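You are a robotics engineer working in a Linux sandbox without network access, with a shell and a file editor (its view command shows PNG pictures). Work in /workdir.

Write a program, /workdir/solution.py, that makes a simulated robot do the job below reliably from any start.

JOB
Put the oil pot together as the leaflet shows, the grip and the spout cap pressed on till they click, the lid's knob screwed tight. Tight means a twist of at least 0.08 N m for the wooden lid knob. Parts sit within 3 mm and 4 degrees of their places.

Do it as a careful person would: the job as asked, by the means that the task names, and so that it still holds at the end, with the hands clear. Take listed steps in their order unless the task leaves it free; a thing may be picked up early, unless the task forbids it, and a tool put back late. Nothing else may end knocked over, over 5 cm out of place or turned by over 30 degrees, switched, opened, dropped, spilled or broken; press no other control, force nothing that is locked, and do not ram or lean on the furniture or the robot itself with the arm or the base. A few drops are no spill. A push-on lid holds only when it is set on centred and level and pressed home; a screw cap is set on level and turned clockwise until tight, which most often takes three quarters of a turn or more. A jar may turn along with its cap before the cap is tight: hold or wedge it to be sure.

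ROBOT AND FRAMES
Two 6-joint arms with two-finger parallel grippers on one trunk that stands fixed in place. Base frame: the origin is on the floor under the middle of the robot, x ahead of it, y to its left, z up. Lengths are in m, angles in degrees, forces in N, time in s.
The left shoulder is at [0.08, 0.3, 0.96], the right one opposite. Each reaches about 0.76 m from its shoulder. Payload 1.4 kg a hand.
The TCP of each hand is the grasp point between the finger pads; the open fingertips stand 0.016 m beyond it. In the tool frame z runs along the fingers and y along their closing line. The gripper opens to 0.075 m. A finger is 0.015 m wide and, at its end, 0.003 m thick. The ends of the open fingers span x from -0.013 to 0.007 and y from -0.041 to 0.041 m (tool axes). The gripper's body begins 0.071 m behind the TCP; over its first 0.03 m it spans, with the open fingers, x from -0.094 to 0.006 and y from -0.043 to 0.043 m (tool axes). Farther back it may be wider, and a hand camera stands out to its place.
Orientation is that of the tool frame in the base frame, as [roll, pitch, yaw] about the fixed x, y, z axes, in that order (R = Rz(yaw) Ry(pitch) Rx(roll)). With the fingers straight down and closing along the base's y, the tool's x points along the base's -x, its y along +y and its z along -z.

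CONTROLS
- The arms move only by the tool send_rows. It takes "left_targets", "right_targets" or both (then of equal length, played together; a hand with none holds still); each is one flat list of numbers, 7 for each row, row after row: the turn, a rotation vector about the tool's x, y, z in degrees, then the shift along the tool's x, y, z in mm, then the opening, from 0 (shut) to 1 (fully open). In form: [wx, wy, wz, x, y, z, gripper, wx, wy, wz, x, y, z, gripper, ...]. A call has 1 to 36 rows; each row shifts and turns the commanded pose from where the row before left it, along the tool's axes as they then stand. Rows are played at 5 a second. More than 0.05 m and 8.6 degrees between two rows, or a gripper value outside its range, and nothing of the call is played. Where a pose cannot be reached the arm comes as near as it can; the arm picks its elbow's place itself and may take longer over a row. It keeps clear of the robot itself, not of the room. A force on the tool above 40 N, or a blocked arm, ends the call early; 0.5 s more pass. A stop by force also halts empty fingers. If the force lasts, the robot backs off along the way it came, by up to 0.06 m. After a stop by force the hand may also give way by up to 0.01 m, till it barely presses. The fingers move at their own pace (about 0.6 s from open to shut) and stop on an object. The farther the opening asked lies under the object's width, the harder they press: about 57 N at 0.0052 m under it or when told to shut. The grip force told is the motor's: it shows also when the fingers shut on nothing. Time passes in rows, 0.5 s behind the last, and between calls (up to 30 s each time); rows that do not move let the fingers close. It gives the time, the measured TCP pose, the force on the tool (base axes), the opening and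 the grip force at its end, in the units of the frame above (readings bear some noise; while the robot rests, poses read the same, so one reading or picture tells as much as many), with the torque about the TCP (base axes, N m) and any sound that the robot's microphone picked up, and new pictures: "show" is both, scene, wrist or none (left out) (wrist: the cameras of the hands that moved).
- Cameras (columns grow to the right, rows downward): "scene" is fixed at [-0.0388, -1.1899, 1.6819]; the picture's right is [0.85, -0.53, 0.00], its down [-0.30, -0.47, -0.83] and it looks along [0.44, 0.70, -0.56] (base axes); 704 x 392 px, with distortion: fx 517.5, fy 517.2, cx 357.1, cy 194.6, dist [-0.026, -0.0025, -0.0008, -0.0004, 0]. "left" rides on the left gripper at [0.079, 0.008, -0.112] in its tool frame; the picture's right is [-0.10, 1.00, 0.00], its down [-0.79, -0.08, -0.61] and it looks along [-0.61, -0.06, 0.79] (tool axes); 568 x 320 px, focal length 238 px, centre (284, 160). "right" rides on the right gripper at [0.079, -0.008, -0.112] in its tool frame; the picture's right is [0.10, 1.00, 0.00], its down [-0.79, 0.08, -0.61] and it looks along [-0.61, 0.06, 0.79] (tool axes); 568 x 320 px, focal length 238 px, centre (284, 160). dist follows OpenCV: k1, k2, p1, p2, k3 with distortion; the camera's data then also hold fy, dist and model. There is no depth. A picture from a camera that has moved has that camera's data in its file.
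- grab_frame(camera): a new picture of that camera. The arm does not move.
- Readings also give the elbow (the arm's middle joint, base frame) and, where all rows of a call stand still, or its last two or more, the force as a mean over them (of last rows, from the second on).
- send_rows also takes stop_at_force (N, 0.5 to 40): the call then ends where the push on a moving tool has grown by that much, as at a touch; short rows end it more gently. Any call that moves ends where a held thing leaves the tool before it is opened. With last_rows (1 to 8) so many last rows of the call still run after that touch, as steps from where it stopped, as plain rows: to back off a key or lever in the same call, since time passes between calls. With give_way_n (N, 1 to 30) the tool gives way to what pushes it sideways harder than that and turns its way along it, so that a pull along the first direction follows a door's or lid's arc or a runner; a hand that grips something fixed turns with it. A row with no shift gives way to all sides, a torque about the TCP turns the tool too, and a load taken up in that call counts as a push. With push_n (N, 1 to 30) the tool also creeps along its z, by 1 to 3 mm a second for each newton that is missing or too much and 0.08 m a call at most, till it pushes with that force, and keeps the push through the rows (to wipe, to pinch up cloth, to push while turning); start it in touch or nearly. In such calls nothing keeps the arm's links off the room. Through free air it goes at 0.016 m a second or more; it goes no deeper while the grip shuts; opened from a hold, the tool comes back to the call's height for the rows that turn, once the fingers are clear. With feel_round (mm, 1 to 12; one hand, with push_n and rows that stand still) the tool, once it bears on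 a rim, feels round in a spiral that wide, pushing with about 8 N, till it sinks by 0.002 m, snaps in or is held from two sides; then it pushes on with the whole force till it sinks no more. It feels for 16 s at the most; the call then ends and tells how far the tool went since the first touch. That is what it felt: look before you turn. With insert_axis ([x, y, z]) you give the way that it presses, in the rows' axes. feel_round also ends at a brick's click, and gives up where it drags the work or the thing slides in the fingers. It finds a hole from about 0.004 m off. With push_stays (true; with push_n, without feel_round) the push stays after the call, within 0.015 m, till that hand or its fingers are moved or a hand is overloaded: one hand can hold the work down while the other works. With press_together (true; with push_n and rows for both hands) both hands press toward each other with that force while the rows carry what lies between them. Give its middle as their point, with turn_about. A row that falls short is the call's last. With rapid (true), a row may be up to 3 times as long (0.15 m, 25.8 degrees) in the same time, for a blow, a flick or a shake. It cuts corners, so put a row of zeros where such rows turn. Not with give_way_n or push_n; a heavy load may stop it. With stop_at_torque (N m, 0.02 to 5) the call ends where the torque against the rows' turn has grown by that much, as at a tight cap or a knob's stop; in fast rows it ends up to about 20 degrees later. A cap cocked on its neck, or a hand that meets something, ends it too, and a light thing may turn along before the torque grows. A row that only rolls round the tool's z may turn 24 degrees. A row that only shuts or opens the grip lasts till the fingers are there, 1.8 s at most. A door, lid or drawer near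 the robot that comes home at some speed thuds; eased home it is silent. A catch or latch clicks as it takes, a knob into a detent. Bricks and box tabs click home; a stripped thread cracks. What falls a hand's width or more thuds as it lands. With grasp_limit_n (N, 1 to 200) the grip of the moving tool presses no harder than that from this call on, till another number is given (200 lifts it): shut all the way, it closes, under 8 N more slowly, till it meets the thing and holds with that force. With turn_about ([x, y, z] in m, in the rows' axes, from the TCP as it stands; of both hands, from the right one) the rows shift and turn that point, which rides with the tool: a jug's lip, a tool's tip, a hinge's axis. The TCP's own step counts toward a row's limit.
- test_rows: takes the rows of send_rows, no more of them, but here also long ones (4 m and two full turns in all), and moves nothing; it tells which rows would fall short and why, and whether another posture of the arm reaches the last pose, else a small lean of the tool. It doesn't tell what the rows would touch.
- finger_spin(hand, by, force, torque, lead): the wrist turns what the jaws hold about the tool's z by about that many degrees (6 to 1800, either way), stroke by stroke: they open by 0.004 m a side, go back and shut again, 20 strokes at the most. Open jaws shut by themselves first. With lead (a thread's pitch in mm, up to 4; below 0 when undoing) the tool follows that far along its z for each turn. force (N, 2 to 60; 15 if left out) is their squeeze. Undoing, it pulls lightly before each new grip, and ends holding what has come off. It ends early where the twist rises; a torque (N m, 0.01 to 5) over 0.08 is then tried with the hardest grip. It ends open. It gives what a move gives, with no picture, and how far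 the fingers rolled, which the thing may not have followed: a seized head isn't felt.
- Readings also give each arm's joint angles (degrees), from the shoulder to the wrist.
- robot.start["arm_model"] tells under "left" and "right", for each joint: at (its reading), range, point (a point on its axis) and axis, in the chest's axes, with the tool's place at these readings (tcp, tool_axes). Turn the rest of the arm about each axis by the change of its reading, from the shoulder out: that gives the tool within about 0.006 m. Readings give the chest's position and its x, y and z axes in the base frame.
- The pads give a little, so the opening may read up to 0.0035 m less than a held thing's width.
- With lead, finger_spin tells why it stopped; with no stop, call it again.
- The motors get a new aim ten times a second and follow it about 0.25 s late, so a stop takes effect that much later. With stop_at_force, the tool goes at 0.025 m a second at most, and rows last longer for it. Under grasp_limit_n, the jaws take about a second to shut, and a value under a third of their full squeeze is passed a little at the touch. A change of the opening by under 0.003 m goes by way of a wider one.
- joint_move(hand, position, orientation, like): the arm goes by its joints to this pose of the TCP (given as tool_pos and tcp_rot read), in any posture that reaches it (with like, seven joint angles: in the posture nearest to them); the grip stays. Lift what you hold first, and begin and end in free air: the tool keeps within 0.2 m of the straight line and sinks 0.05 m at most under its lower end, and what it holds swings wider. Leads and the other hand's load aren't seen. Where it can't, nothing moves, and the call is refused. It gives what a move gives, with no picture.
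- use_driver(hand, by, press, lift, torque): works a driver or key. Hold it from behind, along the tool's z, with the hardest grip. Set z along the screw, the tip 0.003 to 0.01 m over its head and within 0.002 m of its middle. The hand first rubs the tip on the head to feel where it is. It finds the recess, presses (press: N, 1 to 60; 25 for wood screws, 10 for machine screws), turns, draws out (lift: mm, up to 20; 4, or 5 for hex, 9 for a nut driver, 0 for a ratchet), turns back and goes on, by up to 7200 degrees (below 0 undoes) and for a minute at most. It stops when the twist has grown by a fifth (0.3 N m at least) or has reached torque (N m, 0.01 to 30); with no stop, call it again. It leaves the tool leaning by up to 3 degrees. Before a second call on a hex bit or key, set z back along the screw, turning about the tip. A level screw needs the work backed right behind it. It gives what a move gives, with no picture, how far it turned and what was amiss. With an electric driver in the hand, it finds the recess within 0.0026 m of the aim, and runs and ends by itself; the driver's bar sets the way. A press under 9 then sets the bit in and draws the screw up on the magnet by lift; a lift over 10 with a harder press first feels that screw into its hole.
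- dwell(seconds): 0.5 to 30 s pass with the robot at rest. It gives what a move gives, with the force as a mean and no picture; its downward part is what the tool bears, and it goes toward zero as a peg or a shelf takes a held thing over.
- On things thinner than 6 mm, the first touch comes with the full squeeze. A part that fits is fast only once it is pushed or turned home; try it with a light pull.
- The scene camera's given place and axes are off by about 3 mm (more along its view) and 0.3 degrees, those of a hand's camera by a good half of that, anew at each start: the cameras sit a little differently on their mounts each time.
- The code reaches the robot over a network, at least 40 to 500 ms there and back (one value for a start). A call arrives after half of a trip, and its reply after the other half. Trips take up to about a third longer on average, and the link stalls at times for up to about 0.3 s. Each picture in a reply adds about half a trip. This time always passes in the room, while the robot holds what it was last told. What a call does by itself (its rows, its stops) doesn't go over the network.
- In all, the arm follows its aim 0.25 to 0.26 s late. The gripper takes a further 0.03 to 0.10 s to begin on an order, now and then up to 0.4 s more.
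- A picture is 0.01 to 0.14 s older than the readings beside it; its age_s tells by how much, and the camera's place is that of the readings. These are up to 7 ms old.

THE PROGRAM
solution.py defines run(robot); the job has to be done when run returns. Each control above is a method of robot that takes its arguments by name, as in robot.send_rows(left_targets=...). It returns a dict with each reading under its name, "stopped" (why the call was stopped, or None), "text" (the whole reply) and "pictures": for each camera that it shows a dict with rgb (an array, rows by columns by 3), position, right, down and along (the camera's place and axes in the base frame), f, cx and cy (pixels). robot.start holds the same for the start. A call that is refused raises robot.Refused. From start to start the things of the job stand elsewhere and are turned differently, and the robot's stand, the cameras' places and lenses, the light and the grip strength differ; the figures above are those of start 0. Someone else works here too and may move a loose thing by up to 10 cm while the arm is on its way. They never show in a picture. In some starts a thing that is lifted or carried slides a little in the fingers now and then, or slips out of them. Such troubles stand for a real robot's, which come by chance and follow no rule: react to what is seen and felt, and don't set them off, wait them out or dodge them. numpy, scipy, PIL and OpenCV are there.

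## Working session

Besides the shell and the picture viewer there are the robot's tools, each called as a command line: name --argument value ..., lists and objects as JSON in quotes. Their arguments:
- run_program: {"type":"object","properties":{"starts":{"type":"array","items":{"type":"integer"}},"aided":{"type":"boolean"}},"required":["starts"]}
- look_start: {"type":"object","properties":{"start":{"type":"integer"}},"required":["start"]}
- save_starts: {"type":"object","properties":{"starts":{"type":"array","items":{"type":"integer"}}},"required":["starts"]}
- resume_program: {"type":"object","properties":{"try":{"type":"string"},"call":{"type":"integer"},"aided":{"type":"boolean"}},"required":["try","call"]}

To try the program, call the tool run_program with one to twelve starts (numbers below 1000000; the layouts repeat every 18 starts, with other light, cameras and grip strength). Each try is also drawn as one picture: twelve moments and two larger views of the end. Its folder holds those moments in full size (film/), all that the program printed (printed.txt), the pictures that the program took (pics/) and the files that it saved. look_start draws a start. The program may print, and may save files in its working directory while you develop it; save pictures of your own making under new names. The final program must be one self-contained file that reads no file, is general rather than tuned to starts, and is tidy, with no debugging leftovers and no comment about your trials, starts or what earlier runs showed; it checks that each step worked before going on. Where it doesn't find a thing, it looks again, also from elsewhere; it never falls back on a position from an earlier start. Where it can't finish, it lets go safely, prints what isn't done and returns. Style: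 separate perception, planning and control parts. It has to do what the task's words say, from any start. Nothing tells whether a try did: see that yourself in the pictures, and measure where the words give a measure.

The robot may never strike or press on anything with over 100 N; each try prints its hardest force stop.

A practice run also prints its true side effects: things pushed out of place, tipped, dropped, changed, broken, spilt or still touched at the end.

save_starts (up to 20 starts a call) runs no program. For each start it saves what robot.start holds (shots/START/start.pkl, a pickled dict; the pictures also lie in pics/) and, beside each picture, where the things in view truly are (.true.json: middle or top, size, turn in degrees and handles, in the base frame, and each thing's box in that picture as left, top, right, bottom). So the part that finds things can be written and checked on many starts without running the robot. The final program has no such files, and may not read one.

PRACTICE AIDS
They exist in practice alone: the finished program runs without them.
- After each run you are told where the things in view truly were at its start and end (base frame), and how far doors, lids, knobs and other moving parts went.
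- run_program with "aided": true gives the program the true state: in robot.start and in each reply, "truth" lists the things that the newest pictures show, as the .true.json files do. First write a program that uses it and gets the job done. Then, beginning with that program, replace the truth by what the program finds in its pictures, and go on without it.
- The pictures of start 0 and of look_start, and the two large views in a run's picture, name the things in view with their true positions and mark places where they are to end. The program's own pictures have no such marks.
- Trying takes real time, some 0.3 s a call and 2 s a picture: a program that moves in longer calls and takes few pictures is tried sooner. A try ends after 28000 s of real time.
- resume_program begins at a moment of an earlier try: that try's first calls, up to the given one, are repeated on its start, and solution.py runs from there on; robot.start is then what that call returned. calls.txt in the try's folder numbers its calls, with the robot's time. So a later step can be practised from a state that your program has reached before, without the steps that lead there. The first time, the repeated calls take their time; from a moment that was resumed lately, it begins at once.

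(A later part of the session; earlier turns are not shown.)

```bash
cd /workdir && cat src/h_job.py && cat dev/spy.py && cat dev/x2.py && cat dev/x3.py && cat dev/t4.py && cat dev/edit.py
```

```text
# ======================================================================================
# Control: the job
# ======================================================================================

class Job:
    ATTEMPTS = 10
    TOUCH = 0.008  # lags of the hand
    PRESS = 0.045

    def __init__(self, robot):
        self.robot = robot
        self.scene = Scene({hand: Chain(robot.start, hand) for hand in HANDS})
        self.scene.note(robot.start)
        self.arms = {hand: Arm(robot, self.scene, hand) for hand in HANDS}
        self.done = []

    # Looking

    def picture(self, camera):
        picture = self.arms[camera].picture() if camera in HANDS else self.robot.grab_frame(camera=camera)["pictures"][camera]
        return self.scene.add_view(camera, picture)

    def look(self, camera):
        return self.scene.study(self.picture(camera))

    def rest_pose(self, hand):
        base = self.scene.chains[hand].base
        heading = np.sign(base[1]) * 20 * DEG
        return frame(base + rotation(UP * heading) @ [0.24, 0, 0.08], tool_axes(heading, 8 * DEG))

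    def park(self, hand):
        if length(self.arms[hand].error(self.rest_pose(hand))[:3]) > 0.03:
            self.arms[hand].travel(self.rest_pose(hand))

    def view_from(self, hand, target, distance, preference=lambda heading, lean: lean):
        """Brings the hand's camera to a view of the target. Tells whether there was one."""
        space = Space(self.scene, hand)
        for tool in itertools.islice(space.viewpoints(target, distance, FULL_OPENING, preference), 3):
            if space.route(tool, FULL_OPENING) is not None:
                self.arms[hand].travel(tool, FULL_OPENING)
                return True
        return False

    def survey(self):
        """Raises the hands, and finds the board and the parts."""
        scene = self.scene
        for hand, arm in self.arms.items():
            arm.follow([shifted(arm.pose, [-0.02, 0, max(0.95 - arm.pose[2, 3], 0)]), self.rest_pose(hand)])
        overview = self.picture("scene")
        scene.find_board()
        middle = 0.47 if scene.board is None else scene.board[:, 0].mean()
        for hand, arm in self.arms.items():
            base = scene.chains[hand].base
            reach = np.clip(middle - 0.14, 0.26, 0.36)
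            for turn, more in ((-20, 0.0), (10, 0.0), (40, 0.03)):
                heading = -np.sign(base[1]) * turn * DEG
                arm.travel(frame(base + rotation(UP * heading) @ [reach + more, 0, 0.07], tool_axes(heading, 8 * DEG)))
                self.picture(hand)
            self.park(hand)
        scene.find_board()
        if scene.board is None:
            raise Setback("the board is not in sight")
        for view in scene.views:
            scene.study(view)
            scene.seek_missing(view)
        scene.study(overview)
        scene.find_board()
        for name in list(scene.unturned):
            scene.found_at[name] = 0
            scene.find_turn(name)

    def locate(self, name):
        scene = self.scene
        if name in scene.unturned:
            scene.find_turn(name)
        if name in scene.missing() or name in scene.unturned:
            raise Setback(f"the {name} is not in sight")

    def check_unmoved(self, name, before):
        step = pose_to_step(inverse(before) @ self.scene.pose(name))
        if length(step * [1, 1, 1, 0.05, 0.05, 0.05]) > 0.012 or name in self.scene.unturned:
            raise Setback(f"the {name} has moved")

    # Taking

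    def take(self, name, carry):
        scene, arm, stop = self.scene, self.arms[carry.hand], taking_stop(self.scene, name)
        self.park(other_hand(arm.hand))
        arm.travel(raised(stop.pose @ carry.pick, stop.rise), stop.opening)
        clear = SHAPES[name].height - PINCHES[name].points[0, 2] + 0.012
        for height in (clear, 0.012):
            if not self.look(arm.hand).get(name):
                raise Setback(f"the {name} is not where it was")
            self.check_unmoved(name, stop.pose)
            tool = scene.pose(name) @ carry.pick
            arm.follow([raised(tool, height)], stride=0.012)
        arm.sink(tool, self.TOUCH, beyond=0.0)
        arm.ease()
        arm.settle(tool, 1.2 * MM, 2 * MM, 4)
        if length(arm.error(tool)[:3]) > 4 * MM:
            raise Setback(f"the fingers do not get round the {name}")
        arm.set_fingers(0.0, grasp_limit_n=40)
        if abs(arm.reading.opening - PINCHES[name].width) > 5 * MM:
            raise Setback(f"the fingers missed the {name}")
        scene.hand_over(name, arm.hand)
        scene.loosen(name, spread(1.5, 0.5, 1, 3))
        arm.rise(stop.rise)
        self.look(arm.hand)

    # Putting

    def approach(self, name, stop):
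        """Carries the held part to over the stop. Gives the turn that it has there about its own axis."""
        arm = self.arms[self.scene.carrier[name]]
        tool = stop.best((arm.hand, 0))[1]
        if tool is None:
            raise Setback(f"the {name} cannot be put down as it is held")
        arm.travel(raised(stop.pose @ tool, stop.rise))
        self.scene.slacken(name)
        return upright((0, 0, 0), yaw_of(tool @ self.scene.local[name]))

    def let_go(self, name, carrier, rise):
        arm = self.arms[self.scene.carrier[name]]
        arm.ease()
        self.scene.hand_over(name, carrier)
        arm.set_fingers(PINCHES[name].width + 2 * (RELEASE if name == "cartridge" else 0.005))
        arm.rise(rise)

    def put_down(self, name, pose):
        scene, arm = self.scene, self.arms[self.scene.carrier[name]]
        spin = self.approach(name, Stop(scene, name, pose, LIFT, RELEASE, holding(scene, name)))
        self.look(arm.hand)
        tool = pose @ spin @ inverse(scene.local[name])
        arm.follow([raised(tool, 0.012)], stride=0.012)
        arm.sink(tool, self.TOUCH)
        self.let_go(name, None, LIFT)
        scene.set_down(name, upright(np.r_[scene.pose(name)[:2, 3], BOARD_TOP], yaw_of(scene.pose(name))), 4)
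        self.look(arm.hand)

    def watch(self, arm, target):
        """Sets the other hand's camera to see the target from the side. Gives the cameras that watch it."""
        own = np.arctan2(-arm.pose[1, 0], -arm.pose[0, 0])
        found = self.view_from(other_hand(arm.hand), target, 0.24,
                               lambda heading, lean: 2 * np.cos(heading - own) ** 2 + 2 * abs(lean - 35 * DEG))
        return [arm.hand, other_hand(arm.hand)][:1 + found]

    def line_up(self, name):
        """Holds the part just over its seat. Gives the tool's pose with the part home, and the cameras that watch."""
        scene, arm, seat = self.scene, self.arms[self.scene.carrier[name]], SEATS[name]
        self.park(other_hand(arm.hand))
        pot = scene.pose("pot")
        spin = self.approach(name, seat_stop(scene, name, holding(scene, name)))
        scene.loosen("pot", spread(1, 0, 0, 0.5))
        self.look(arm.hand)
        self.check_unmoved("pot", pot)
        cameras = self.watch(arm, raised(seat_pose(scene, name), seat.depth)[:3, 3])
        for camera in cameras[1:]:
            self.look(camera)
        self.check_unmoved("pot", pot)
        tool = seat_pose(scene, name) @ spin @ inverse(scene.local[name])
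        if length(arm.error(raised(tool, seat.depth + 0.008))[:3]) > 0.012:
            arm.follow([raised(tool, seat.depth + 0.010)], stride=0.012)
        arm.settle(raised(tool, seat.depth + 0.006), 0.8 * MM, 2.5 * MM)
        return tool, cameras

    def put_on(self, name):
        scene, arm, seat = self.scene, self.arms[self.scene.carrier[name]], SEATS[name]
        tool, cameras = self.line_up(name)
        if name in ("grip", "cap"):
            arm.sink(tool, self.PRESS, sound="snap")
            if "snap" not in arm.sounds:
                raise Setback(f"the {name} did not click")
        elif name == "cartridge":
            space, opening = Space(scene, arm.hand, [name]), PINCHES[name].width + 2 * RELEASE
            short = max((height for height in np.arange(22) * MM if space.gap(raised(tool, height), opening) < 2 * MM), default=0)
            if arm.sink(raised(tool, short), self.TOUCH, beyond=0.0) + short > 0.026:
                raise Setback(f"the {name} does not go in")
        elif arm.sink(tool, self.TOUCH) > 3 * MM:
            raise Setback(f"the {name} does not go in")
        self.let_go(name, seat.carrier, max(seat.depth + arm.error(tool)[2], 0.03))
        scene.place(name, seat.carrier, frame(seat.foot), spread(1.5, 2, 1.5, 2))
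        scene.loosen("pot", spread(2, 0, 0, 1.5))
        for camera in cameras:
            self.look(camera)


import pickle, os, time, traceback
np.set_printoptions(suppress=True,linewidth=220,precision=1)
U=spread(1,1,1,1)
TN={'pot':'oil pot','cup':'filter cup','lid':'oil pot lid','strainer':'mesh strainer','cartridge':'charcoal cartridge','grip':'wooden grip','knob':'wooden lid knob','cap':'spout cap'}
MID={'pot':[7,0,50],'strainer':[0,-13.5,12.3],'cup':[0,0,39],'lid':[0,0,17.4],'cartridge':[0,0,21],'grip':[0,0,33],'knob':[0,0,13],'cap':[0,0,9]}
TRACE=[None]; T0=time.time()
def say(*a):
    if TRACE[0] is None: TRACE[0]=open('trace.txt','w')
    print(f'[{SPY.n} {SPY.t:.0f}s {time.time()-T0:.0f}r]',*a,file=TRACE[0],flush=True)
class Spy:
    def __init__(s): s.n=0; s.log=[]; s.truth={}; s.pics=[]; s.last=None; s.t=0
    def see(s,r):
        for th in r.get('truth') or []: s.truth[th['name']]=th
    def __getattr__(s,k):
        f=getattr(s.robot,k)
        if k in('start','Refused'): return f
        def call(**kw):
            r=f(**kw); s.n+=1; s.see(r); s.last=r
            s.log.append(dict(r,call=k,args=kw,n=s.n))
            odd=[l for l in r['text'].split('\n') if l.strip() and not l.startswith(('time_s','left_','right_','chest','truth','left joints allow','right joints allow'))]
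            if k!='grab_frame' and 'show' not in kw and (r['stopped'] or odd): say('  TEXT',{a:b for a,b in kw.items() if 'targets' not in a},r['stopped'],' | '.join(odd)[:700])
            if r.get('time_s'): s.t=r['time_s']
            return r
        return call
SPY=Spy()
def tdiff(scene,n):
    th=SPY.truth.get(TN[n])
    if th is None or n not in scene.local: return ''
    T=scene.pose(n); return f"err{(apply(T,np.array(MID[n])*MM)-th['centre'])*1000} tilt {tilt_of(T)/DEG:.1f}/{th['tilt']}"+(f" yaw {wrapped(yaw_of(T)-th['yaw']*DEG)/DEG:.1f}" if n in('pot','strainer') else '')
def wrap(cls,name,after=None,before=None):
    f=getattr(cls,name)
    def g(self,*a,**k):
        if before: before(self,*a,**k)
        r=f(self,*a,**k)
        if after: after(self,r,*a,**k)
        return r
    setattr(cls,name,g)
NOTES=[]
def _b(self,*a): self.last_fit=None; self.surprise=-1
def _a(self,r,view,name,*a):
    if self.last_fit: NOTES.append(f"{name[:4]}{'+' if r else '?' if r is None else '-'}%.2f/%d/%.1f/%.1f/%.0f"%(*self.last_fit,self.surprise))
wrap(Scene,'confirm',_a,_b)
def _a(self,r,view):
    say('look',self.views.index(view),view.camera,' '.join(NOTES).replace('0.','.')); NOTES.clear()
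    SPY.pics.append(dict(n=SPY.n,i=self.views.index(view),cam=view.camera,P={n:self.in_view(view,n)[0] for n in self.local},arms=(self.arms(view)[0].planes,self.arms(view)[0].first,self.arms(view)[1])))
wrap(Scene,'study',_a)
wrap(Scene,'search',lambda self,r,view,name,*a:self.last_sightings and say('  search',self.views.index(view),name,r,[(round(float(s),2),(p[:2,3]*1000).round().tolist()) for s,p in self.last_sightings[:2]],tdiff(self,name)))
wrap(Scene,'find_turn',lambda self,r,name:say('  turn',name,np.array(self.last_turn),tdiff(self,name)))
wrap(Arm,'settle',lambda self,r,goal,*a,**k:say('  settle',self.hand,r,self.error(goal)/U))
wrap(Arm,'set_fingers',lambda self,r,o,**k:say('  fingers',self.hand,round(o*1000,1),'->',round(self.reading.opening*1000,1),SPY.last[self.hand+'_gripper_force']))
wrap(Arm,'travel',lambda self,r,goal,*a:say('  travel',self.hand,goal[:3,3]*1000,'q',(self.reading.joints/DEG).round(),'err',self.error(goal)/U))
SINK=[]
wrap(Arm,'nudge',lambda self,r,*a,**k:SINK and SINK.append('%.1f,%.1f,%.1f L%.0f F%.0f'%(*(-self.error(SINK[0])[:3]*1000),self.lag[2]*1000,self.reading.force[2])))
def _a(self,r,*a,**k): say('  sink',round(r*1000,1),' | '.join(SINK[1:])); SINK.clear()
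def _b(self,goal,*a,**k): SINK[:]=[goal]
wrap(Arm,'sink',_a,_b)
def tr(job,*names):
    for n in names: th=SPY.truth.get(TN[n]); th and say('   TRUE',n,th['centre'],th['yaw'],th['tilt'],tdiff(job.scene,n),{k:v for k,v in th.items() if k not in('name','centre','size','yaw','tilt','foot_top_z','box')} or '')
wrap(Job,'take',lambda self,r,name,carry:say('took',name,carry.hand,'lean',round(180-tilt_of(carry.pick)/DEG),'inhand',pose_to_step(self.scene.local[name]@carry.pick)/U,tdiff(self.scene,name)))
wrap(Job,'line_up',lambda self,r,name:say('lined',name,tdiff(self.scene,name),'pot',tdiff(self.scene,'pot'),r[1]))
wrap(Job,'put_on',lambda self,r,name:(say('put',name,pose_to_step(frame(-SEATS[name].foot)@self.scene.local[name])/U),tr(self,name,'pot')))
SK=('mean','covariance','local','carrier','board','unturned','doubts')
def checkpoint(job,tag):
    sc=job.scene
    pickle.dump(dict(n=SPY.n,start={k:v for k,v in job.first.items() if k!='pictures'},scene={k:getattr(sc,k) for k in SK},slack={h:sc.readings[h].slack for h in HANDS},arms={h:(a.aim,a.opening) for h,a in job.arms.items()},extra=getattr(job,'extra',None)),open(f'ck_{tag}.pkl','wb')); say('CHECKPOINT',tag)
def begin(robot):
    SPY.robot=robot; SPY.see(robot.start); SPY.log.append(dict(robot.start,call='start',n=0))
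    if robot.start.get('time_s',1)>0:
        ck=pickle.load(open(open('/workdir/dev/resume.txt').read().strip(),'rb')); SPY.start=ck['start']; job=Job(SPY); job.first=ck['start']; SPY.n=ck['n']
        job.scene.note(SPY.dwell(seconds=0.5))
        for k,v in ck['scene'].items(): setattr(job.scene,k,v)
        for h,a in job.arms.items(): a.aim,a.opening=ck['arms'][h]; job.scene.readings[h].slack[:]=ck['slack'][h]
        job.extra=ck['extra']; job.resumed=True; job.scene.found_at={n:0 for n in SHAPES}
    else:
        job=Job(SPY); job.first=robot.start; job.resumed=False
    return job
def finish():
    pickle.dump((SPY.log,SPY.pics),open('spy.pkl','wb'))
def run(robot):
    job=begin(robot); sc=job.scene
    try:
        if not job.resumed: job.survey()
        for n in SHAPES: say(n,tdiff(sc,n))
        for name in SEATS:
            if sc.root(name)=='pot': continue
            checkpoint(job,name)
            for k in range(4):
                try:
                    job.locate('pot')
                    if sc.carrier[name] not in HANDS:
                        job.locate(name)
                        carry,mid=plan_step(sc,name)
                        job.take(name,carry)
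                        if mid is not None: job.put_down(name,mid); tr(job,name); continue
                    checkpoint(job,name+'_held')
                    if name=='knob':
                        job.extra=job.line_up(name); checkpoint(job,'knob_over')
                    else: job.put_on(name)
                    break
                except Setback as e:
                    say('SETBACK',e)
                    if 'moved' not in str(e): raise
    except Exception: traceback.print_exc(); say(traceback.format_exc())
    finish()
def run(robot):
    job=begin(robot); sc=job.scene
    try:
        tool,cams=job.extra; arm=job.arms[cams[0]]; H=arm.hand; ch=sc.chains[H]
        REL=[None,0]
        def T(tag,look=False):
            r=job.look(H) if look else SPY.grab_frame(camera=H); t=SPY.truth
            rel=t[TN['knob']]['yaw']-t[TN['lid']]['yaw']
            if REL[0] is not None: REL[1]+=wrapped((rel-REL[0])*DEG)/DEG
            REL[0]=rel
            say(tag,'REL',round(REL[1]),*[f"{n[:3]} {(np.array(t[TN[n]]['centre'])*1000).round().astype(int)} y{t[TN[n]]['yaw']:.0f}" for n in('lid','strainer','cup','pot')],t[TN['knob']]['foot_top_z'][0])
        def pressed(aim,F):
            q=ch.solve(aim); P,J,_=ch.forward(q)
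            return ch.forward(q-F*(J.T@np.r_[UP,np.cross(c,UP)])/np.array([80,80,80,40,10,10]))[0]@inverse(P)@aim
        def st(g): return '%.1f,%.1f,%.1f r%.1f,%.1f,%.1f L%.0f F%.0f M%.2f'%(*-arm.error(g)/U,arm.lag[2]*1000,arm.reading.force[2],SPY.last[H+'_moment'][2])
        h=arm.sink(tool,0.008); T('sunk'); job.park(cams[1])
        c0=seat_pose(sc,'knob')[:3,3]
        sc.place('knob','lid',frame(SEATS['knob'].foot+UP*2*MM),spread(0.4,1,0.5,1))
        a=0; F=8
        for stroke in range(22):
            sc.loosen('lid',spread(2,0.5,0.5,0)); sc.loosen('strainer',spread(1,0,0,1.5)); sc.loosen('cup',spread(0.5,0,0,0)); sc.loosen('knob',spread(0,0.3,0,0))
            T('closed '+st(turned(tool,c0,a*DEG)),True)
            c=sc.pose('knob')[:3,3]; p0=arm.pose; lo=-50
            say('   knob in hand',apply(inverse(p0),c)*1000,'off',(c-c0)*1000,'lid',tdiff(sc,'lid'),'str',tdiff(sc,'strainer'))
            arm.move([pressed(arm.reading.pose,F)],stride=0.01)
            ok=arm.play([pressed(sc.aim_for(H,turned(p0,c,b*DEG)),F) for b in np.linspace(0,lo-a,21)[1:]],stop_at_torque=0.05)
            b=wrapped(yaw_of(arm.pose@inverse(p0))); a+=b/DEG
            T(f'turned {ok} {a:.0f}: '+st(turned(p0,c,b)))
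            if not ok: break
            arm.move([pressed(arm.reading.pose,0.5)],stride=0.01)
            T('relaxed '+st(turned(p0,c,b)))
            arm.set_fingers(0.05)
            arm.follow([raised(turned(tool,c0,b*DEG),0.002) for b in np.linspace(a,50,14)[1:]],rest=1); a=50
            arm.settle(raised(turned(tool,c0,a*DEG),0.002),1.2*MM,2*MM,3)
            arm.set_fingers(0.0,grasp_limit_n=40)
        job.extra=(tool,cams,a,c0); checkpoint(job,'snug')
        if a<-5:
            arm.set_fingers(0.05)
            arm.follow([raised(turned(tool,c0,b*DEG),0.002) for b in np.linspace(a,20,14)[1:]],rest=1); a=20
            arm.set_fingers(0.0,grasp_limit_n=40)
        sc.loosen('lid',spread(2,2,0.5,0)); T('closed',True); c=sc.pose('knob')[:3,3]; p0=arm.pose; F=12
        for b in range(0,-40,-3):
            arm.move([pressed(sc.aim_for(H,turned(p0,c,b*DEG)),F)],stride=0.01); T(f'step {b} '+st(turned(p0,c,b*DEG)))
        arm.move([pressed(arm.reading.pose,0.5)],stride=0.01); arm.set_fingers(0.05); T('open'); arm.rise(0.03); T('up')
    except Exception: traceback.print_exc(); say(traceback.format_exc())
    finish()
exec(open('/workdir/dev/off.py').read())
import json
class R:
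    def __init__(s,S): s.start=S
def truejob(st):
    S=pickle.load(open(f'/workdir/shots/{st}/start.pkl','rb'))
    tr=[]
    for f in glob.glob(f'/workdir/shots/{st}/pics/*.true.json'): tr+=json.load(open(f))['things']
    if st==1:
        for r in load('007_start1'): tr+=r.get('truth') or []
    TP=truths([{'truth':tr}]); b=[x for x in tr if 'green prep' in x['name']]
    job=Job(R(S)); E=job.scene
    if not b or 'pot' not in TP: return None
    E.board=np.array(b[0]['centre'][:2])+np.array([[-.11,-.4],[.11,.4]])
    for n,T in TP.items(): E.place(n,None,T,spread(1,1,1,1))
    return job
if __name__=='__main__':
  for st in [int(a) for a in sys.argv[1:]] or range(18):
    job=truejob(st); t=time.time()
    if job is None: print(st,'no truth'); continue
    E=job.scene; p=E.pose('pot')
    msg=f"{st:2d} pot {p[0,3]:.2f} {p[1,3]:5.2f} {yaw_of(p)/DEG:4.0f} r {min(length((p[:3,3]-E.chains[h].base)[:2]) for h in HANDS):.2f}"
    for n in SEATS:
        if n in E.local:
            c,mid=plan_step(E,n)
            msg+=f" {n[:4]}:"+('-------' if c.hand is None else f"{c.hand[0]}{180-tilt_of(c.pick)/DEG:2.0f}/{c.cost:3.1f}")+('' if mid is None else f"via({mid[0,3]:.2f},{mid[1,3]:.2f},{yaw_of(E.pose(n))/DEG:.0f}>{yaw_of(mid)/DEG:.0f})")
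        else: msg+=f" {n[:4]}:   ?   "
        E.place(n,SEATS[n].carrier,frame(SEATS[n].foot),spread(1,1,1,1))
    print(msg,round(time.time()-t,1),flush=True)
def edit(p,*pairs):
    s=open(p).read()
    for a,b in zip(pairs[::2],pairs[1::2]):
        assert s.count(a)==1,(p,a,s.count(a))
        s=s.replace(a,b)
    open(p,'w').write(s)
```

View /workdir/start0/pics/000_scene.png

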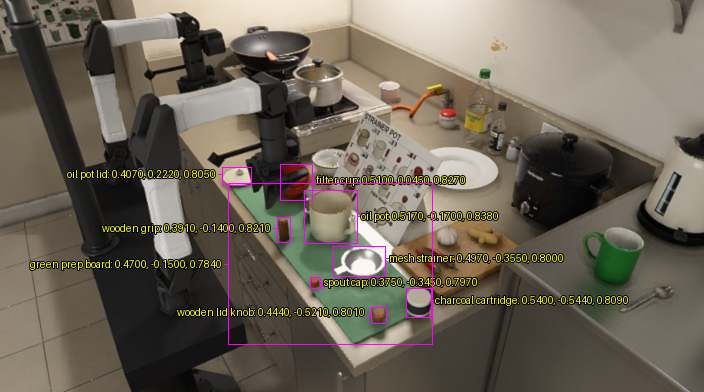

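```bash
cd /workdir && ls runs && cut -c1-330 runs/009_start1/trace.txt | head -150; cat dev/off.py
```

```text
002_start0
003_start4
004_start2
004_start5
005_start4
006_start4
007_start1
007_start3
007_start7
008_start1
009_start1
009_start11
009_start4
010_start1
011_start1
012_start1
013_start1
014_start1
015_start1
[4 10s 8r]   travel left [367.7 412.  989.2] q [-20.  15.  85.  73.  91.   0.] err [ 1.6  0.6 -0.8 -0.2 -0.4 -0.2]
[6 15s 12r]   travel left [382.5 243.1 989.2] q [10. 15. 85. 72. 90. -0.] err [ 0.  -2.2  1.4  0.  -0.1 -0.2]
[8 20s 17r]   travel left [333.9  70.2 989.2] q [40. 22. 76. 74. 89. -0.] err [ 0.  -1.6 -0.2  0.1 -0.1 -0.4]
[10 28s 23r]   travel left [285.5 382.1 999.2] q [-20.  -4. 104.  73.  90.   0.] err [-0.3 -0.2  0.1  0.2 -0.1  0.2]
[11 31s 26r]   travel right [ 367.7 -412.   989.2] q [-20.  15.  86.  72.  91.   0.] err [ 1.5 -1.6  0.6  0.2 -0.1  0. ]
[13 36s 31r]   travel right [ 382.5 -243.1  989.2] q [10. 15. 86. 72. 90. -0.] err [0.7 2.3 0.7 0.1 0.2 0.3]
[15 42s 36r]   travel right [333.9 -70.2 989.2] q [40. 21. 76. 74. 89.  0.] err [ 1.1  1.1 -1.2 -0.2  0.2  0.3]
[17 49s 43r]   travel right [ 285.5 -382.1  999.2] q [-20.  -4. 104.  73.  90.   0.] err [ 0.9 -0.9  0.1 -0.1 -0.4 -0.3]
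[17 49s 43r] look 0 scene 
[17 49s 44r]   search 0 pot False [(0.65, [498.0, 28.0])] 
[17 49s 44r]   search 0 cup True [(0.96, [501.0, 225.0]), (0.96, [523.0, 231.0])] err[-2.2 10.6  0. ] tilt 0.0/0
[17 49s 45r]   search 0 cartridge False [(0.36, [485.0, 85.0]), (0.25, [492.0, -22.0])] 
[17 49s 45r]   search 0 grip True [(0.93, [358.0, 88.0])] err[-3.4  7.6 -0. ] tilt 0.0/0
[17 49s 46r]   search 0 cap True [(0.83, [392.0, 28.0])] err[-2.1  7.9 -0. ] tilt 0.0/0
[17 49s 46r] look 1 left cup+.96/52/1.0/1.0/1 grip+.85/23/1.0/1.0/0 cap+1.00/13/.9/1.0/0 cup+.99/138/1.0/1.0/3
[17 49s 50r]   search 1 lid True [(0.87, [405.0, 400.0]), (0.87, [405.0, 403.0])] err[-0.8  2.7 -2.6] tilt 0.5/0
[17 49s 50r] look 2 left lid+.87/95/1.0/1.0/1 cup+.96/110/1.0/1.0/2 grip+.91/64/.9/1.0/2 cap+.96/24/1.0/.7/0 lid+1.00/77/1.0/.7/4
[17 49s 50r]   search 2 pot True [(0.86, [494.0, 17.0])] err[ 5.1  8.3 -0. ] tilt 0.0/0 yaw 91.0
[17 49s 51r]   search 2 strainer False [(0.39, [501.0, -193.0])] 
[17 49s 51r] look 3 left pot+.89/112/1.0/.9/1 pot+.87/105/.9/.6/1 cup+.83/118/.9/1.0/1 grip+.97/67/1.0/1.0/1 cap+1.00/28/1.0/1.0/0
[17 49s 52r]   search 3 strainer True [(0.61, [497.0, -188.0]), (0.58, [522.0, -189.0])] err[ 13.1 -12.1   0.3] tilt 0.0/0 yaw 91.0
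[17 49s 52r]   search 3 knob True [(0.7, [378.0, -246.0]), (0.7, [382.0, -253.0])] err[-0.6  0.6  0. ] tilt 0.0/0
[17 49s 52r] look 4 right stra+.61/28/1.0/.9/0 knob+.82/14/.9/.6/0 stra+.70/71/1.0/1.0/2 knob+.98/45/1.0/1.0/1
[17 49s 52r]   search 4 cartridge True [(0.96, [411.0, -346.0])] err[-1.  -0.6 -0. ] tilt 0.0/0
[17 49s 53r] look 5 right cart+.98/126/1.0/1.0/2 pot+.87/97/1.0/.8/2 cart+.87/122/1.0/1.0/0 stra+.73/69/1.0/1.0/0 grip+.97/61/1.0/1.0/0 knob+.98/43/1.0/1.0/0 cap+1.00/30/1.0/1.0/0
[17 49s 53r] look 6 right pot+.88/95/1.0/.8/0 cup+.98/46/1.0/.7/0 stra+.70/82/1.0/1.0/1 grip+.90/27/1.0/.4/0 cap+1.00/28/1.0/1.0/0
[17 49s 53r]   search 0 lid False [(0.44, [400.0, 403.0]), (0.32, [400.0, 415.0])] err[-4.2  0.4 -0.7] tilt 0.5/0
[17 49s 53r] look 0 scene pot+.77/70/.9/1.0/4 cup+.96/52/1.0/1.0/0 stra+.79/19/1.0/.3/0 grip+.89/24/1.0/1.0/0 cap+1.00/13/.9/1.0/0 lid-.33/13/1.0/1.0/-1
[17 49s 55r]   turn strainer [55.1 -5.7] err[-1.5  0.7  0.3] tilt 0.0/0 yaw 1.0
[17 49s 57r]   turn pot [105.8   2.1] err[-1.9  1.  -0.1] tilt 0.0/0 yaw 1.0
[17 49s 57r] pot err[-1.9  1.  -0.1] tilt 0.0/0 yaw 1.0
[17 49s 57r] cup err[-2.7  2.6  0.2] tilt 0.0/0
[17 49s 57r] cartridge err[-0.6  0.2 -0.1] tilt 0.0/0
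[17 49s 57r] strainer err[-1.5  0.7  0.3] tilt 0.0/0 yaw 1.0
[17 49s 57r] grip err[-2.7  1.6 -0.1] tilt 0.0/0
[17 49s 57r] knob err[-0.6  0.6  0.1] tilt 0.0/0
[17 49s 57r] cap err[-2.2  1.1  0. ] tilt 0.0/0
[17 49s 57r] lid err[-4.2  0.4 -0.7] tilt 0.5/0
[17 49s 57r] CHECKPOINT grip
[18 68s 70r]   travel right [355.6  74.5 920.3] q [52. 36. 68. 53. 91.  7.] err [ 1.9  2.2 -3.5  0.1 -0.  -0. ]
[19 70s 73r] look 7 right pot+.72/226/.9/.9/2 cup+1.00/74/1.0/.7/1 grip+.93/87/1.0/1.0/0 cap+1.00/24/1.0/.5/0 lid+.62/28/1.0/.5/2
[21 73s 76r] look 8 right pot+.78/217/.9/.9/1 cup+.98/81/1.0/.7/1 grip+.94/104/1.0/1.0/0 cap+1.00/53/1.0/1.0/0 lid+.64/23/1.0/.3/0
[26 80s 82r]   sink -0.8 -1.8,0.9,9.2 L3 F-2 | 0.1,0.3,5.1 L4 F2 | -0.0,0.5,2.6 L4 F2 | -0.8,-0.6,-0.8 L3 F-0
[26 80s 82r]   settle right True [ 0.8  0.6  0.8 -0.  -0.1  0. ]
[27 82s 84r]   fingers right 0.0 -> 26.9 35.2
[29 86s 90r] look 9 right pot+.73/247/.8/.9/1 cup+.97/35/1.0/.3/1 grip+.99/73/1.0/1.0/1 cap+1.00/38/1.0/.9/0 lid+.54/30/1.0/.7/0
[29 86s 90r] took grip right lean 20 inhand [-1.  -0.8 -1.5  0.2 -0.1  0.2] err[-1.6  0.9 -0.1] tilt 1.4/1
[29 86s 90r] CHECKPOINT grip_held
[30 91s 96r]   travel right [487.8 -83.  954.5] q [27. 37. 60. 61. 93. 12.] err [ 1.5 -0.7 -1.7 -0.2  0.3 -0.2]
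[31 92s 98r] look 10 right pot+.87/271/.9/1.0/1 cup+.94/124/1.0/1.0/1 stra+.61/43/1.0/.2/1 grip+1.00/74/1.0/1.0/0
[32 98s 107r]   travel left [ 443.4   65.5 1003.9] q [ 25.  24.  73.  57.  65. -42.] err [-0.9 -3.7 -0.4 -0.1 -0.2 -0.6]
[33 99s 110r] look 11 left pot+.90/148/.9/.5/3 stra+.70/50/1.0/.9/0 grip+.97/37/1.0/.5/2 knob+.81/25/1.0/1.0/0
[37 105s 118r]   settle right True [-0.  -0.   0.5 -0.1  0.  -0.1]
[37 105s 118r] lined grip err[-0.7  1.   0. ] tilt 0.0/0 pot err[-1.7  0.9 -0.1] tilt 0.0/0 yaw 0.3 ['right', 'left']
[49 117s 136r]   TEXT {} None heard: snap
[49 118s 136r]   sink 0.3 1.4,0.3,41.6 L4 F1 | -0.2,-0.5,34.6 L3 F-1 | 0.7,-0.5,29.0 L3 F2 | 0.5,-0.5,22.4 L2 F1 | 0.3,-0.1,16.9 L3 F1 | -0.3,-0.5,8.1 L0 F1 | 0.0,-0.1,6.0 L2 F1 | 0.0,0.2,4.0 L3 F1 | -0.3,0.3,2.6 L4 F2 | -0.3,0.6,1.6 L5 F2 | -0.1,0.3,1.3 L6 F3 | -0.6,0.3,0.3 L8 F4
[51 121s 141r]   fingers right 37.8 -> 38.0 0.1
[53 124s 146r] look 12 right pot+.82/211/.9/.9/0 cup+.92/76/1.0/.6/1 stra+.62/72/1.0/.4/0 grip+.99/112/1.0/1.0/0 cap+1.00/14/.0/.0/0
[54 126s 149r] look 13 left pot+.91/150/.9/.5/0 stra+.77/43/1.0/.6/0 grip?.91/10/1.0/.1/-1 knob+.81/25/.9/1.0/0
[54 126s 149r] put grip [ 0.1 -0.   0.2 -0.3 -0.   0. ]
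[54 126s 149r]    TRUE grip [0.494, -0.083, 0.843] 62.0 0 err[-0.2  1.  -0.2] tilt 0.3/0 
[54 126s 149r]    TRUE pot [0.496, 0.007, 0.838] -91.0 0 err[-1.5  1.1 -0.1] tilt 0.0/0 yaw 0.4 
[54 126s 149r] CHECKPOINT cap
[55 133s 155r]   travel right [ 285.5 -382.1  999.2] q [-21.  -5. 104.  71.  91.   2.] err [-1.6 -0.1  0.5  0.3 -0.   0. ]
[56 137s 159r]   travel left [382.3  19.7 919.8] q [ 47.  21.  96.  38. 114.  38.] err [-0.5 -0.7  0.7  0.1 -0.3  0.1]
[57 138s 161r] look 14 left pot+.59/150/.9/.8/1 cup+.92/173/1.0/1.0/2 stra+.50/69/.9/1.0/2 grip+.99/69/1.0/1.0/0 cap+1.00/32/1.0/.5/0
[59 143s 166r] look 15 left pot+.68/76/.8/.5/3 cup+.85/200/1.0/1.0/1 stra-.27/39/.7/1.0/-1 grip+.94/34/1.0/.5/1 cap+1.00/62/1.0/1.0/1
[64 150s 172r]   sink 0.3 0.3,-0.2,9.2 L3 F3 | 0.3,0.5,3.5 L2 F4 | 0.6,-0.1,2.2 L3 F2 | 0.4,0.9,0.3 L3 F2
[64 150s 172r]   settle left True [-0.4 -0.9 -0.3 -0.2  0.2 -0.1]
[65 152s 175r]   fingers left 0.0 -> 21.0 34.1
[67 157s 184r]   search 16 strainer False [(0.34, [504.0, -192.0]), (0.34, [500.0, -189.0])] err[-1.   0.8  0.3] tilt 0.1/0 yaw 0.5
[67 157s 184r] look 16 left pot+.60/163/.9/.8/1 cup+.95/182/1.0/1.0/1 stra-.50/68/.9/1.0/-1 grip+.99/71/1.0/1.0/0 cap+.97/30/1.0/1.0/3
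[67 157s 184r] took cap left lean 35 inhand [-1.7  0.3  0.   0.5  0.6 -0.1] err[-0.1  0.7 -0.5] tilt 0.8/0
[67 157s 184r] CHECKPOINT cap_held
[68 162s 192r]   travel left [485.5 103.4 921.8] q [26. 23. 94. 28. 91. -2.] err [ 1.9  2.8 -2.8  0.3  0.4  0.2]
[69 163s 195r] look 17 left pot+.70/204/.9/.8/1 cup+.98/120/1.0/.1/0 stra+.77/64/.9/.8/0 grip?.41/9/1.0/.1/-1 cap+.97/30/1.0/1.0/0
[70 170s 203r]   travel right [ 411.6  -31.7 1036.6] q [ 34.  15.  78.  51.  76. -16.] err [ 2.1  0.8  0.3  0.1 -0.1  0.4]
[71 171s 205r] look 18 right pot+.86/132/.7/.4/1 cup+.95/63/1.0/.8/0
[73 174s 208r]   settle left True [-0.3  0.4 -1.7  0.2  0.  -0.1]
[73 174s 208r] lined cap err[ 0.3  2.1 -1.1] tilt 0.2/1 pot err[-1.7  1.3 -0.1] tilt 0.0/0 yaw 0.6 ['left', 'right']
[87 189s 235r]   TEXT {} None heard: snap
[87 190s 235r]   sink -3.2 0.9,-1.1,13.2 L4 F4 | 1.2,-0.4,7.4 L4 F2 | 1.3,-0.6,4.5 L5 F1 | 1.2,-0.4,2.6 L5 F0 | 1.2,-0.2,1.2 L6 F1 | 1.4,-0.4,-0.4 L6 F1 | 1.8,-1.3,-1.0 L9 F2 | 2.1,-0.8,-0.8 L12 F3 | 2.0,-0.8,-1.2 L14 F2 | 2.4,-0.6,-1.5 L17 F5 | 2.4,-0.7,-1.7 L20 F7 | 2.4,-0.4,-2.2 L22 F5 | 2.5,-0.4,-2.2 L25 F9 | 1.9,-0.6,-3.2 L
[89 193s 240r]   fingers left 31.8 -> 32.2 0.0
[91 196s 244r] look 19 left pot+.72/211/.8/1.0/9 cup+.98/133/.9/.3/1 stra+.78/63/.9/.8/0 grip?.37/7/1.0/.0/-1 cap+.91/50/1.0/1.0/1
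[92 198s 246r] look 20 right pot+.85/112/.8/.4/0 cup+.99/66/1.0/.5/1
[92 198s 246r] put cap [ 0.5  0.6 -1.  -0.7 -0.1 -0. ]
[92 198s 246r]    TRUE cap [0.489, 0.101, 0.879] -74.0 0 err[-0.7  1.7 -0.8] tilt 0.7/0 
[92 198s 246r]    TRUE pot [0.491, 0.01, 0.838] -88.0 0 err[-0.5  2.1 -0.1] tilt 0.0/0 yaw -0.2 
[92 198s 246r] CHECKPOINT cup
[93 205s 251r]   travel right [ 285.5 -382.1  999.2] q [-20.  -5. 104.  72.  90.   2.] err [-1.5 -1.8 -0.3 -0.2  0.3 -0.7]
[94 209s 254r]   travel left [499.5 261.5 920.3] q [ 6. 26. 87. 43. 93.  3.] err [-0.1  3.  -0.5  0.2  0.3  0.2]
[95 210s 256r] look 21 left pot+.85/100/1.0/.1/2 cup+.95/149/1.0/.9/4 cap+1.00/44/1.0/1.0/2
[97 213s 260r] look 22 left pot+.80/99/1.0/.1/2 cup+.84/153/1.0/1.0/0 cap+1.00/35/1.0/1.0/0
[102 220s 268r]   sink -0.5 -0.6,-1.6,9.4 L3 F1 | 0.5,-0.4,4.3 L3 F1 | 0.1,-0.4,3.4 L4 F0 | -0.7,0.5,-0.5 L2 F-0
[102 220s 268r]   settle left True [ 0.7 -0.5  0.5 -0.1 -0.1 -0. ]
[103 222s 270r]   fingers left 0.0 -> 2.9 35.2
[105 226s 277r] look 23 left pot+.80/110/1.0/.1/0 cup+.82/171/1.0/1.0/6 cap+1.00/63/1.0/1.0/1
[105 226s 277r] took cup left lean 25 inhand [ 2.5  0.6 -2.3  0.4  0.  -0.3] err[-2.3  2.6 -0.1] tilt 2.2/2
[105 226s 277r] CHECKPOINT cup_held
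[106 231s 284r]   travel left [500.7  68.2 981.2] q [29. 42. 48. 67. 96.  8.] err [ 2.1 -3.5  3.2 -0.3 -0.5  0.1]
[107 232s 287r] look 24 left pot+.84/67/.7/.2/2 cup+.84/176/1.0/1.0/1 stra+.99/73/1.0/.8/0 cap+1.00/36/1.0/.7/0
[108 238s 296r]   travel right [ 447.7  -78.6 1009.3] q [ 24.  19.  78.  53.  67. -33.] err [ 0.7  1.3 -2.1  0.1  0.   0.3]
[109 239s 298r] look 25 right pot+.92/127/.9/.5/2 cup+.80/145/1.0/1.0/3 grip+1.00/12/.0/.0/0
[112 243s 303r]   settle left True [ 0.3  0.5  1.9 -0.1 -0.2  0. ]
[112 243s 303r] lined cup err[-1.5  1.6  1.4] tilt 0.2/0 pot err[-0.8  2.1 -0.1] tilt 0.0/0 yaw 0.0 ['left', 'right']
[130 263s 334r]   sink 1.4 -1.0,-0.2,55.7 L-8 F-3 | -0.6,-0.3,49.0 L-9 F4 | -0.5,0.5,43.6 L-8 F2 | 0.2,-0.4,37.8 L-8 F-1 | 0.1,0.9,32.1 L-8 F-5 | 1.1,-1.0,30.4 L-4 F2 | -1.2,0.1,21.7 L-6 F-3 | 0.6,-0.5,18.8 L-3 F0 | -1.0,0.1,11.3 L-5 F0 | 0.4,-0.8,7.2 L-3 F0 | 0.5,-0.1,3.8 L-3 F1 | 0.4,-0.1,3.2 L-2 F-0 | 0.5,-0.3,2.2 L-1 F2 | 0.
[132 266s 341r]   fingers left 11.5 -> 11.6 0.0
[134 270s 345r] look 26 left pot?.34/26/.0/.0/-1 cup+.97/145/1.0/.9/2 stra+.80/81/1.0/1.0/1 grip+.94/31/.9/.3/0 cap+1.00/42/1.0/.7/0
[135 271s 348r] look 27 right pot+.52/51/1.0/.2/7 cup+.85/117/1.0/.9/17 grip+1.00/12/.0/.0/5
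[135 271s 348r] put cup [ 0.5  0.3  2.5  0.1  0.3 -0. ]
[135 271s 348r]    TRUE cup [0.492, 0.016, 0.871] -112.0 0 err[-1.9  2.4  0.8] tilt 0.3/0 
[135 271s 348r]    TRUE pot [0.491, 0.01, 0.838] -88.0 0 err[-0.8  2.1 -0.1] tilt 0.0/0 yaw -0.1 
[135 271s 348r] CHECKPOINT cartridge
[136 278s 352r]   travel left [285.5 382.1 999.2] q [-18.  -3. 103.  73.  91.  -2.] err [-2.1 -0.4  1.6 -0.1  0.2  0.1]
[137 282s 355r]   travel right [ 407.1 -346.3  920.1] q [-10.   1. 120.  29.  85.  -6.] err [ 0.7 -1.6  0.9 -0.4 -0.5 -0.5]
[138 283s 357r] look 28 right pot?.43/27/1.0/.1/-1 cup+.89/39/.0/.0/4 cart+.96/110/1.0/.7/3 stra+.65/91/1.0/1.0/2 grip+.85/62/1.0/1.0/1 knob+1.00/31/.8/.1/0
[140 287s 361r] look 29 right pot?.37/14/1.0/.1/-1 cup?.80/8/.0/.0/-1 cart+.93/218/1.0/1.0/4 stra+.53/72/.9/1.0/1 grip+.91/59/1.0/.9/1 knob+.99/100/1.0/1.0/1
[145 293s 365r]   sink 0.0 -0.1,1.2,8.8 L3 F3 | 0.3,-0.1,4.2 L3 F2 | -0.1,0.2,2.7 L3 F2 | -0.3,0.4,0.0 L3 F1
[145 293s 365r]   settle right True [ 0.3 -0.4 -0.   0.   0.  -0. ]
[146 295s 367r]   fingers right 0.0 -> 54.8 39.5
[148 300s 375r] look 30 right pot?.36/19/1.0/.1/-1 cup+.72/26/.0/.0/0 cart+.61/132/.9/1.0/2 stra+.65/92/1.0/1.0/4 grip+.86/63/1.0/1.0/0 knob+1.00/45/1.0/.5/1
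[148 300s 375r] took cartridge right lean 30 inhand [-0.9 -1.4  0.3 -0.1  0.7  0.2] err[1.  1.4 0.1] tilt 1.7/1
[148 300s 375r] CHECKPOINT cartridge_held
[149 306s 382r]   travel right [486.2  15.3 971.4] q [ 35.  41.  53.  55.  83. -10.] err [ 0.9  0.7  0.5  0.2 -0.   0.3]
[150 307s 385r] look 31 right cup+.96/89/1.0/.5/0 cart+.78/169/1.0/1.0/0 cap+1.00/19/1.0/.4/0 lid+.57/51/1.0/1.0/0
[151 314s 393r]   travel left [ 360.4  103.7 1065.9] q [33. -1. 91. 56. 90. -3.] err [ 1.4 -2.1  0.7 -0.  -0.4 -0.2]
[152 315s 395r] look 32 left pot+.51/54/.9/.4/2 cup+.85/77/1.0/.7/5 cart+.66/63/1.0/.5/1 stra+.69/50/1.0/1.0/0 grip+.72/26/.9/.8/0 knob+1.00/33/.9/1.0/0 cap+1.00/25/1.0/1.0/0
[159 323s 405r]   settle right True [ 0.7 -0.2  0.8  0.1  0.  -0.2]
[159 323s 405r] lined cartridge err[-1.5  2.  -1.4] tilt 0.1/0 pot err[-1.2  2.4 -0.2] tilt 0.0/0 yaw -0.1 ['right', 'left']
[174 341s 432r]   sink 0.7 -0.1,-0.4,63.3 L-6 F-0 | 0.8,0.5,60.5 L-3 F4 | -0.7,-0.7,49.5 L-8 F3 | -0.5,0.1,43.9 L-8 F2 | 0.2,0.1,39.0 L-6 F2 | 0.4,0.7,32.8 L-7 F2 | 0.5,-0.5,26.9 L-7 F1 | 0.3,0.1,21.8 L-6 F-0 | 1.0,0.4,20.8 L-0 F1 | -0.8,-0.4,13.9 L-1 F-1 | 0.0,-0.0,11.1 L2 F1 | 0.0,-0.2,4.9 L1 F1 | 0.6,0.3,3.3 L2 F2 | 0.3,0.4,0
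[175 342s 434r]   fingers right 59.8 -> 59.8 0.1
[177 346s 438r] look 33 right cup+.88/148/.9/.5/3 cart+.77/73/.8/.7/2 cap+1.00/15/1.0/.2/1 lid+.54/51/1.0/1.0/1
[178 347s 440r] look 34 left pot+.62/53/.9/.4/2 cup+.87/97/1.0/.7/6 cart+.90/26/1.0/.3/2 stra+.69/50/1.0/1.0/1 grip+.77/27/1.0/.8/1 knob+.97/32/.9/1.0/0 cap+1.00/26/1.0/1.0/1
[178 347s 440r] put cartridge [-0.8  1.2  2.1  0.2  0.3  0. ]
[178 347s 440r]    TRUE cartridge [0.492, 0.018, 0.857] -56.0 0 err[-1.6  1.9 -0.5] tilt 0.7/0 
[178 347s 440r]    TRUE pot [0.491, 0.01, 0.838] -88.0 0 err[-2.   2.6 -0.2] tilt 0.0/0 yaw -0.3 
[178 347s 440r] CHECKPOINT strainer
[179 354s 448r]   travel left [285.5 382.1 999.2] q [-19.  -3. 103.  73.  91.  -2.] err [-2.3 -0.4  1.3  0.   0.4  0.5]
[180 358s 451r]   travel right [ 426.3 -189.1  920.5] q [ 18.  16. 100.  44.  96.  20.] err [ 1.3 -3.5  2.6  0.2 -0.4 -0.4]
[181 359s 452r] look 35 right pot+.54/98/.9/.7/4 cup+.91/105/1.0/.6/8 stra+.80/109/1.0/1.0/2 grip+.96/78/1.0/1.0/4
[183 363s 457r] look 36 right pot-.48/77/.9/.7/-1 cup+.76/95/1.0/.2/9 stra+.68/65/1.0/.6/2 grip+.91/68/1.0/1.0/6 knob+.95/56/1.0/.7/0
[188 370s 465r]   sink -0.1 0.4,1.8,8.8 L3 F1 | -0.0,1.5,4.5 L3 F3 | 0.1,0.1,2.7 L3 F0 | -0.2,-0.2,-0.1 L3 F2
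[188 370s 465r]   settle right True [0.2 0.2 0.1 0.  0.  0.2]
[189 372s 466r]   fingers right 0.0 -> 21.1 37.5
[191 377s 473r] look 37 right pot+.60/93/.9/.6/1 cup+.88/94/1.0/.4/4 stra?.16/7/1.0/.3/-1 grip+.99/82/1.0/1.0/0 knob?1.00/9/.0/.0/-1
[191 377s 473r] took strainer right lean 20 inhand [-0.2  0.3 -0.7  0.1  0.   0.1] err[-0.6  2.3  0.2] tilt 1.8/2 yaw -0.5
[191 377s 473r] CHECKPOINT strainer_held
[192 382s 482r]   travel right [412.7  15.8 951.1] q [ 43.  39.  58.  66. 102.  42.] err [ 0.6  1.3  1.6  0.1 -0.6 -0. ]
[193 383s 485r] look 38 right pot+.70/121/1.0/.5/2 cup+.93/100/.9/.4/6 stra?.05/2/1.0/.3/-1 grip+.96/72/1.0/1.0/0 cap+1.00/36/1.0/1.0/0
[194 389s 494r]   travel left [460.1 154.7 992. ] q [  6.  19.  89.  50.  40. -64.] err [ 0.7 -2.1  1.  -0.3 -0.2 -0.4]
import sys,pickle,glob,time,os
for f in sorted(glob.glob('/workdir/src/[a-z]_*.py')): exec(compile(open(f).read(),f,'exec'))
np.set_printoptions(suppress=True,linewidth=200,precision=2)
TN={'pot':'oil pot','cup':'filter cup','lid':'oil pot lid','strainer':'mesh strainer','cartridge':'charcoal cartridge','grip':'wooden grip','knob':'wooden lid knob','cap':'spout cap'}
def truepose(n,th):
    T=upright(th['centre'][:2]+[th['centre'][2]-th['size'][2]/2 if th.get('tilt') else th['foot_top_z'][0]],th['yaw']*DEG)
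    return T@frame({'pot':[-0.007,0,0],'strainer':[0,0.0135,0]}.get(n,[0,0,0]))
def load(run): return pickle.load(open(f'/workdir/runs/{run}/log.pkl','rb'))
def truths(L):
    T={}
    for r in L:
        for th in r.get('truth') or []: T.setdefault(th['name'],th)
    return {n:truepose(n,T[t]) for n,t in TN.items() if t in T}
def overlay(view,placed,S=3,extra=[]):
    im=cv2.resize(view.rgb.astype(np.uint8),None,fx=S,fy=S,interpolation=cv2.INTER_CUBIC)
    for i,(sh,T) in enumerate(placed):
        if T[2,3]<0.03: continue
        e=visible_edges(view,sh,T,placed[:i]+placed[i+1:]+extra); e=select(e,view.shows(e.pixels))
        for p,t,g in zip(e.pixels,is_telling(e),e.ring):
            cv2.circle(im,tuple(np.round(((p+.5)*S-.5)*16).astype(int)),14,(0,255,255) if g else (255,255,0) if t else (80,80,255),-1,cv2.LINE_AA,4)
    return im
def save(ims,out,cols=1):
    h=max(i.shape[0] for i in ims);w=max(i.shape[1] for i in ims); W=np.zeros((h*((len(ims)+cols-1)//cols),w*cols,3),np.uint8)
    for k,i in enumerate(ims): W[k//cols*h:k//cols*h+i.shape[0],k%cols*w:k%cols*w+i.shape[1]]=i
    cv2.imwrite('/workdir/pics/'+out,W[...,::-1])
```

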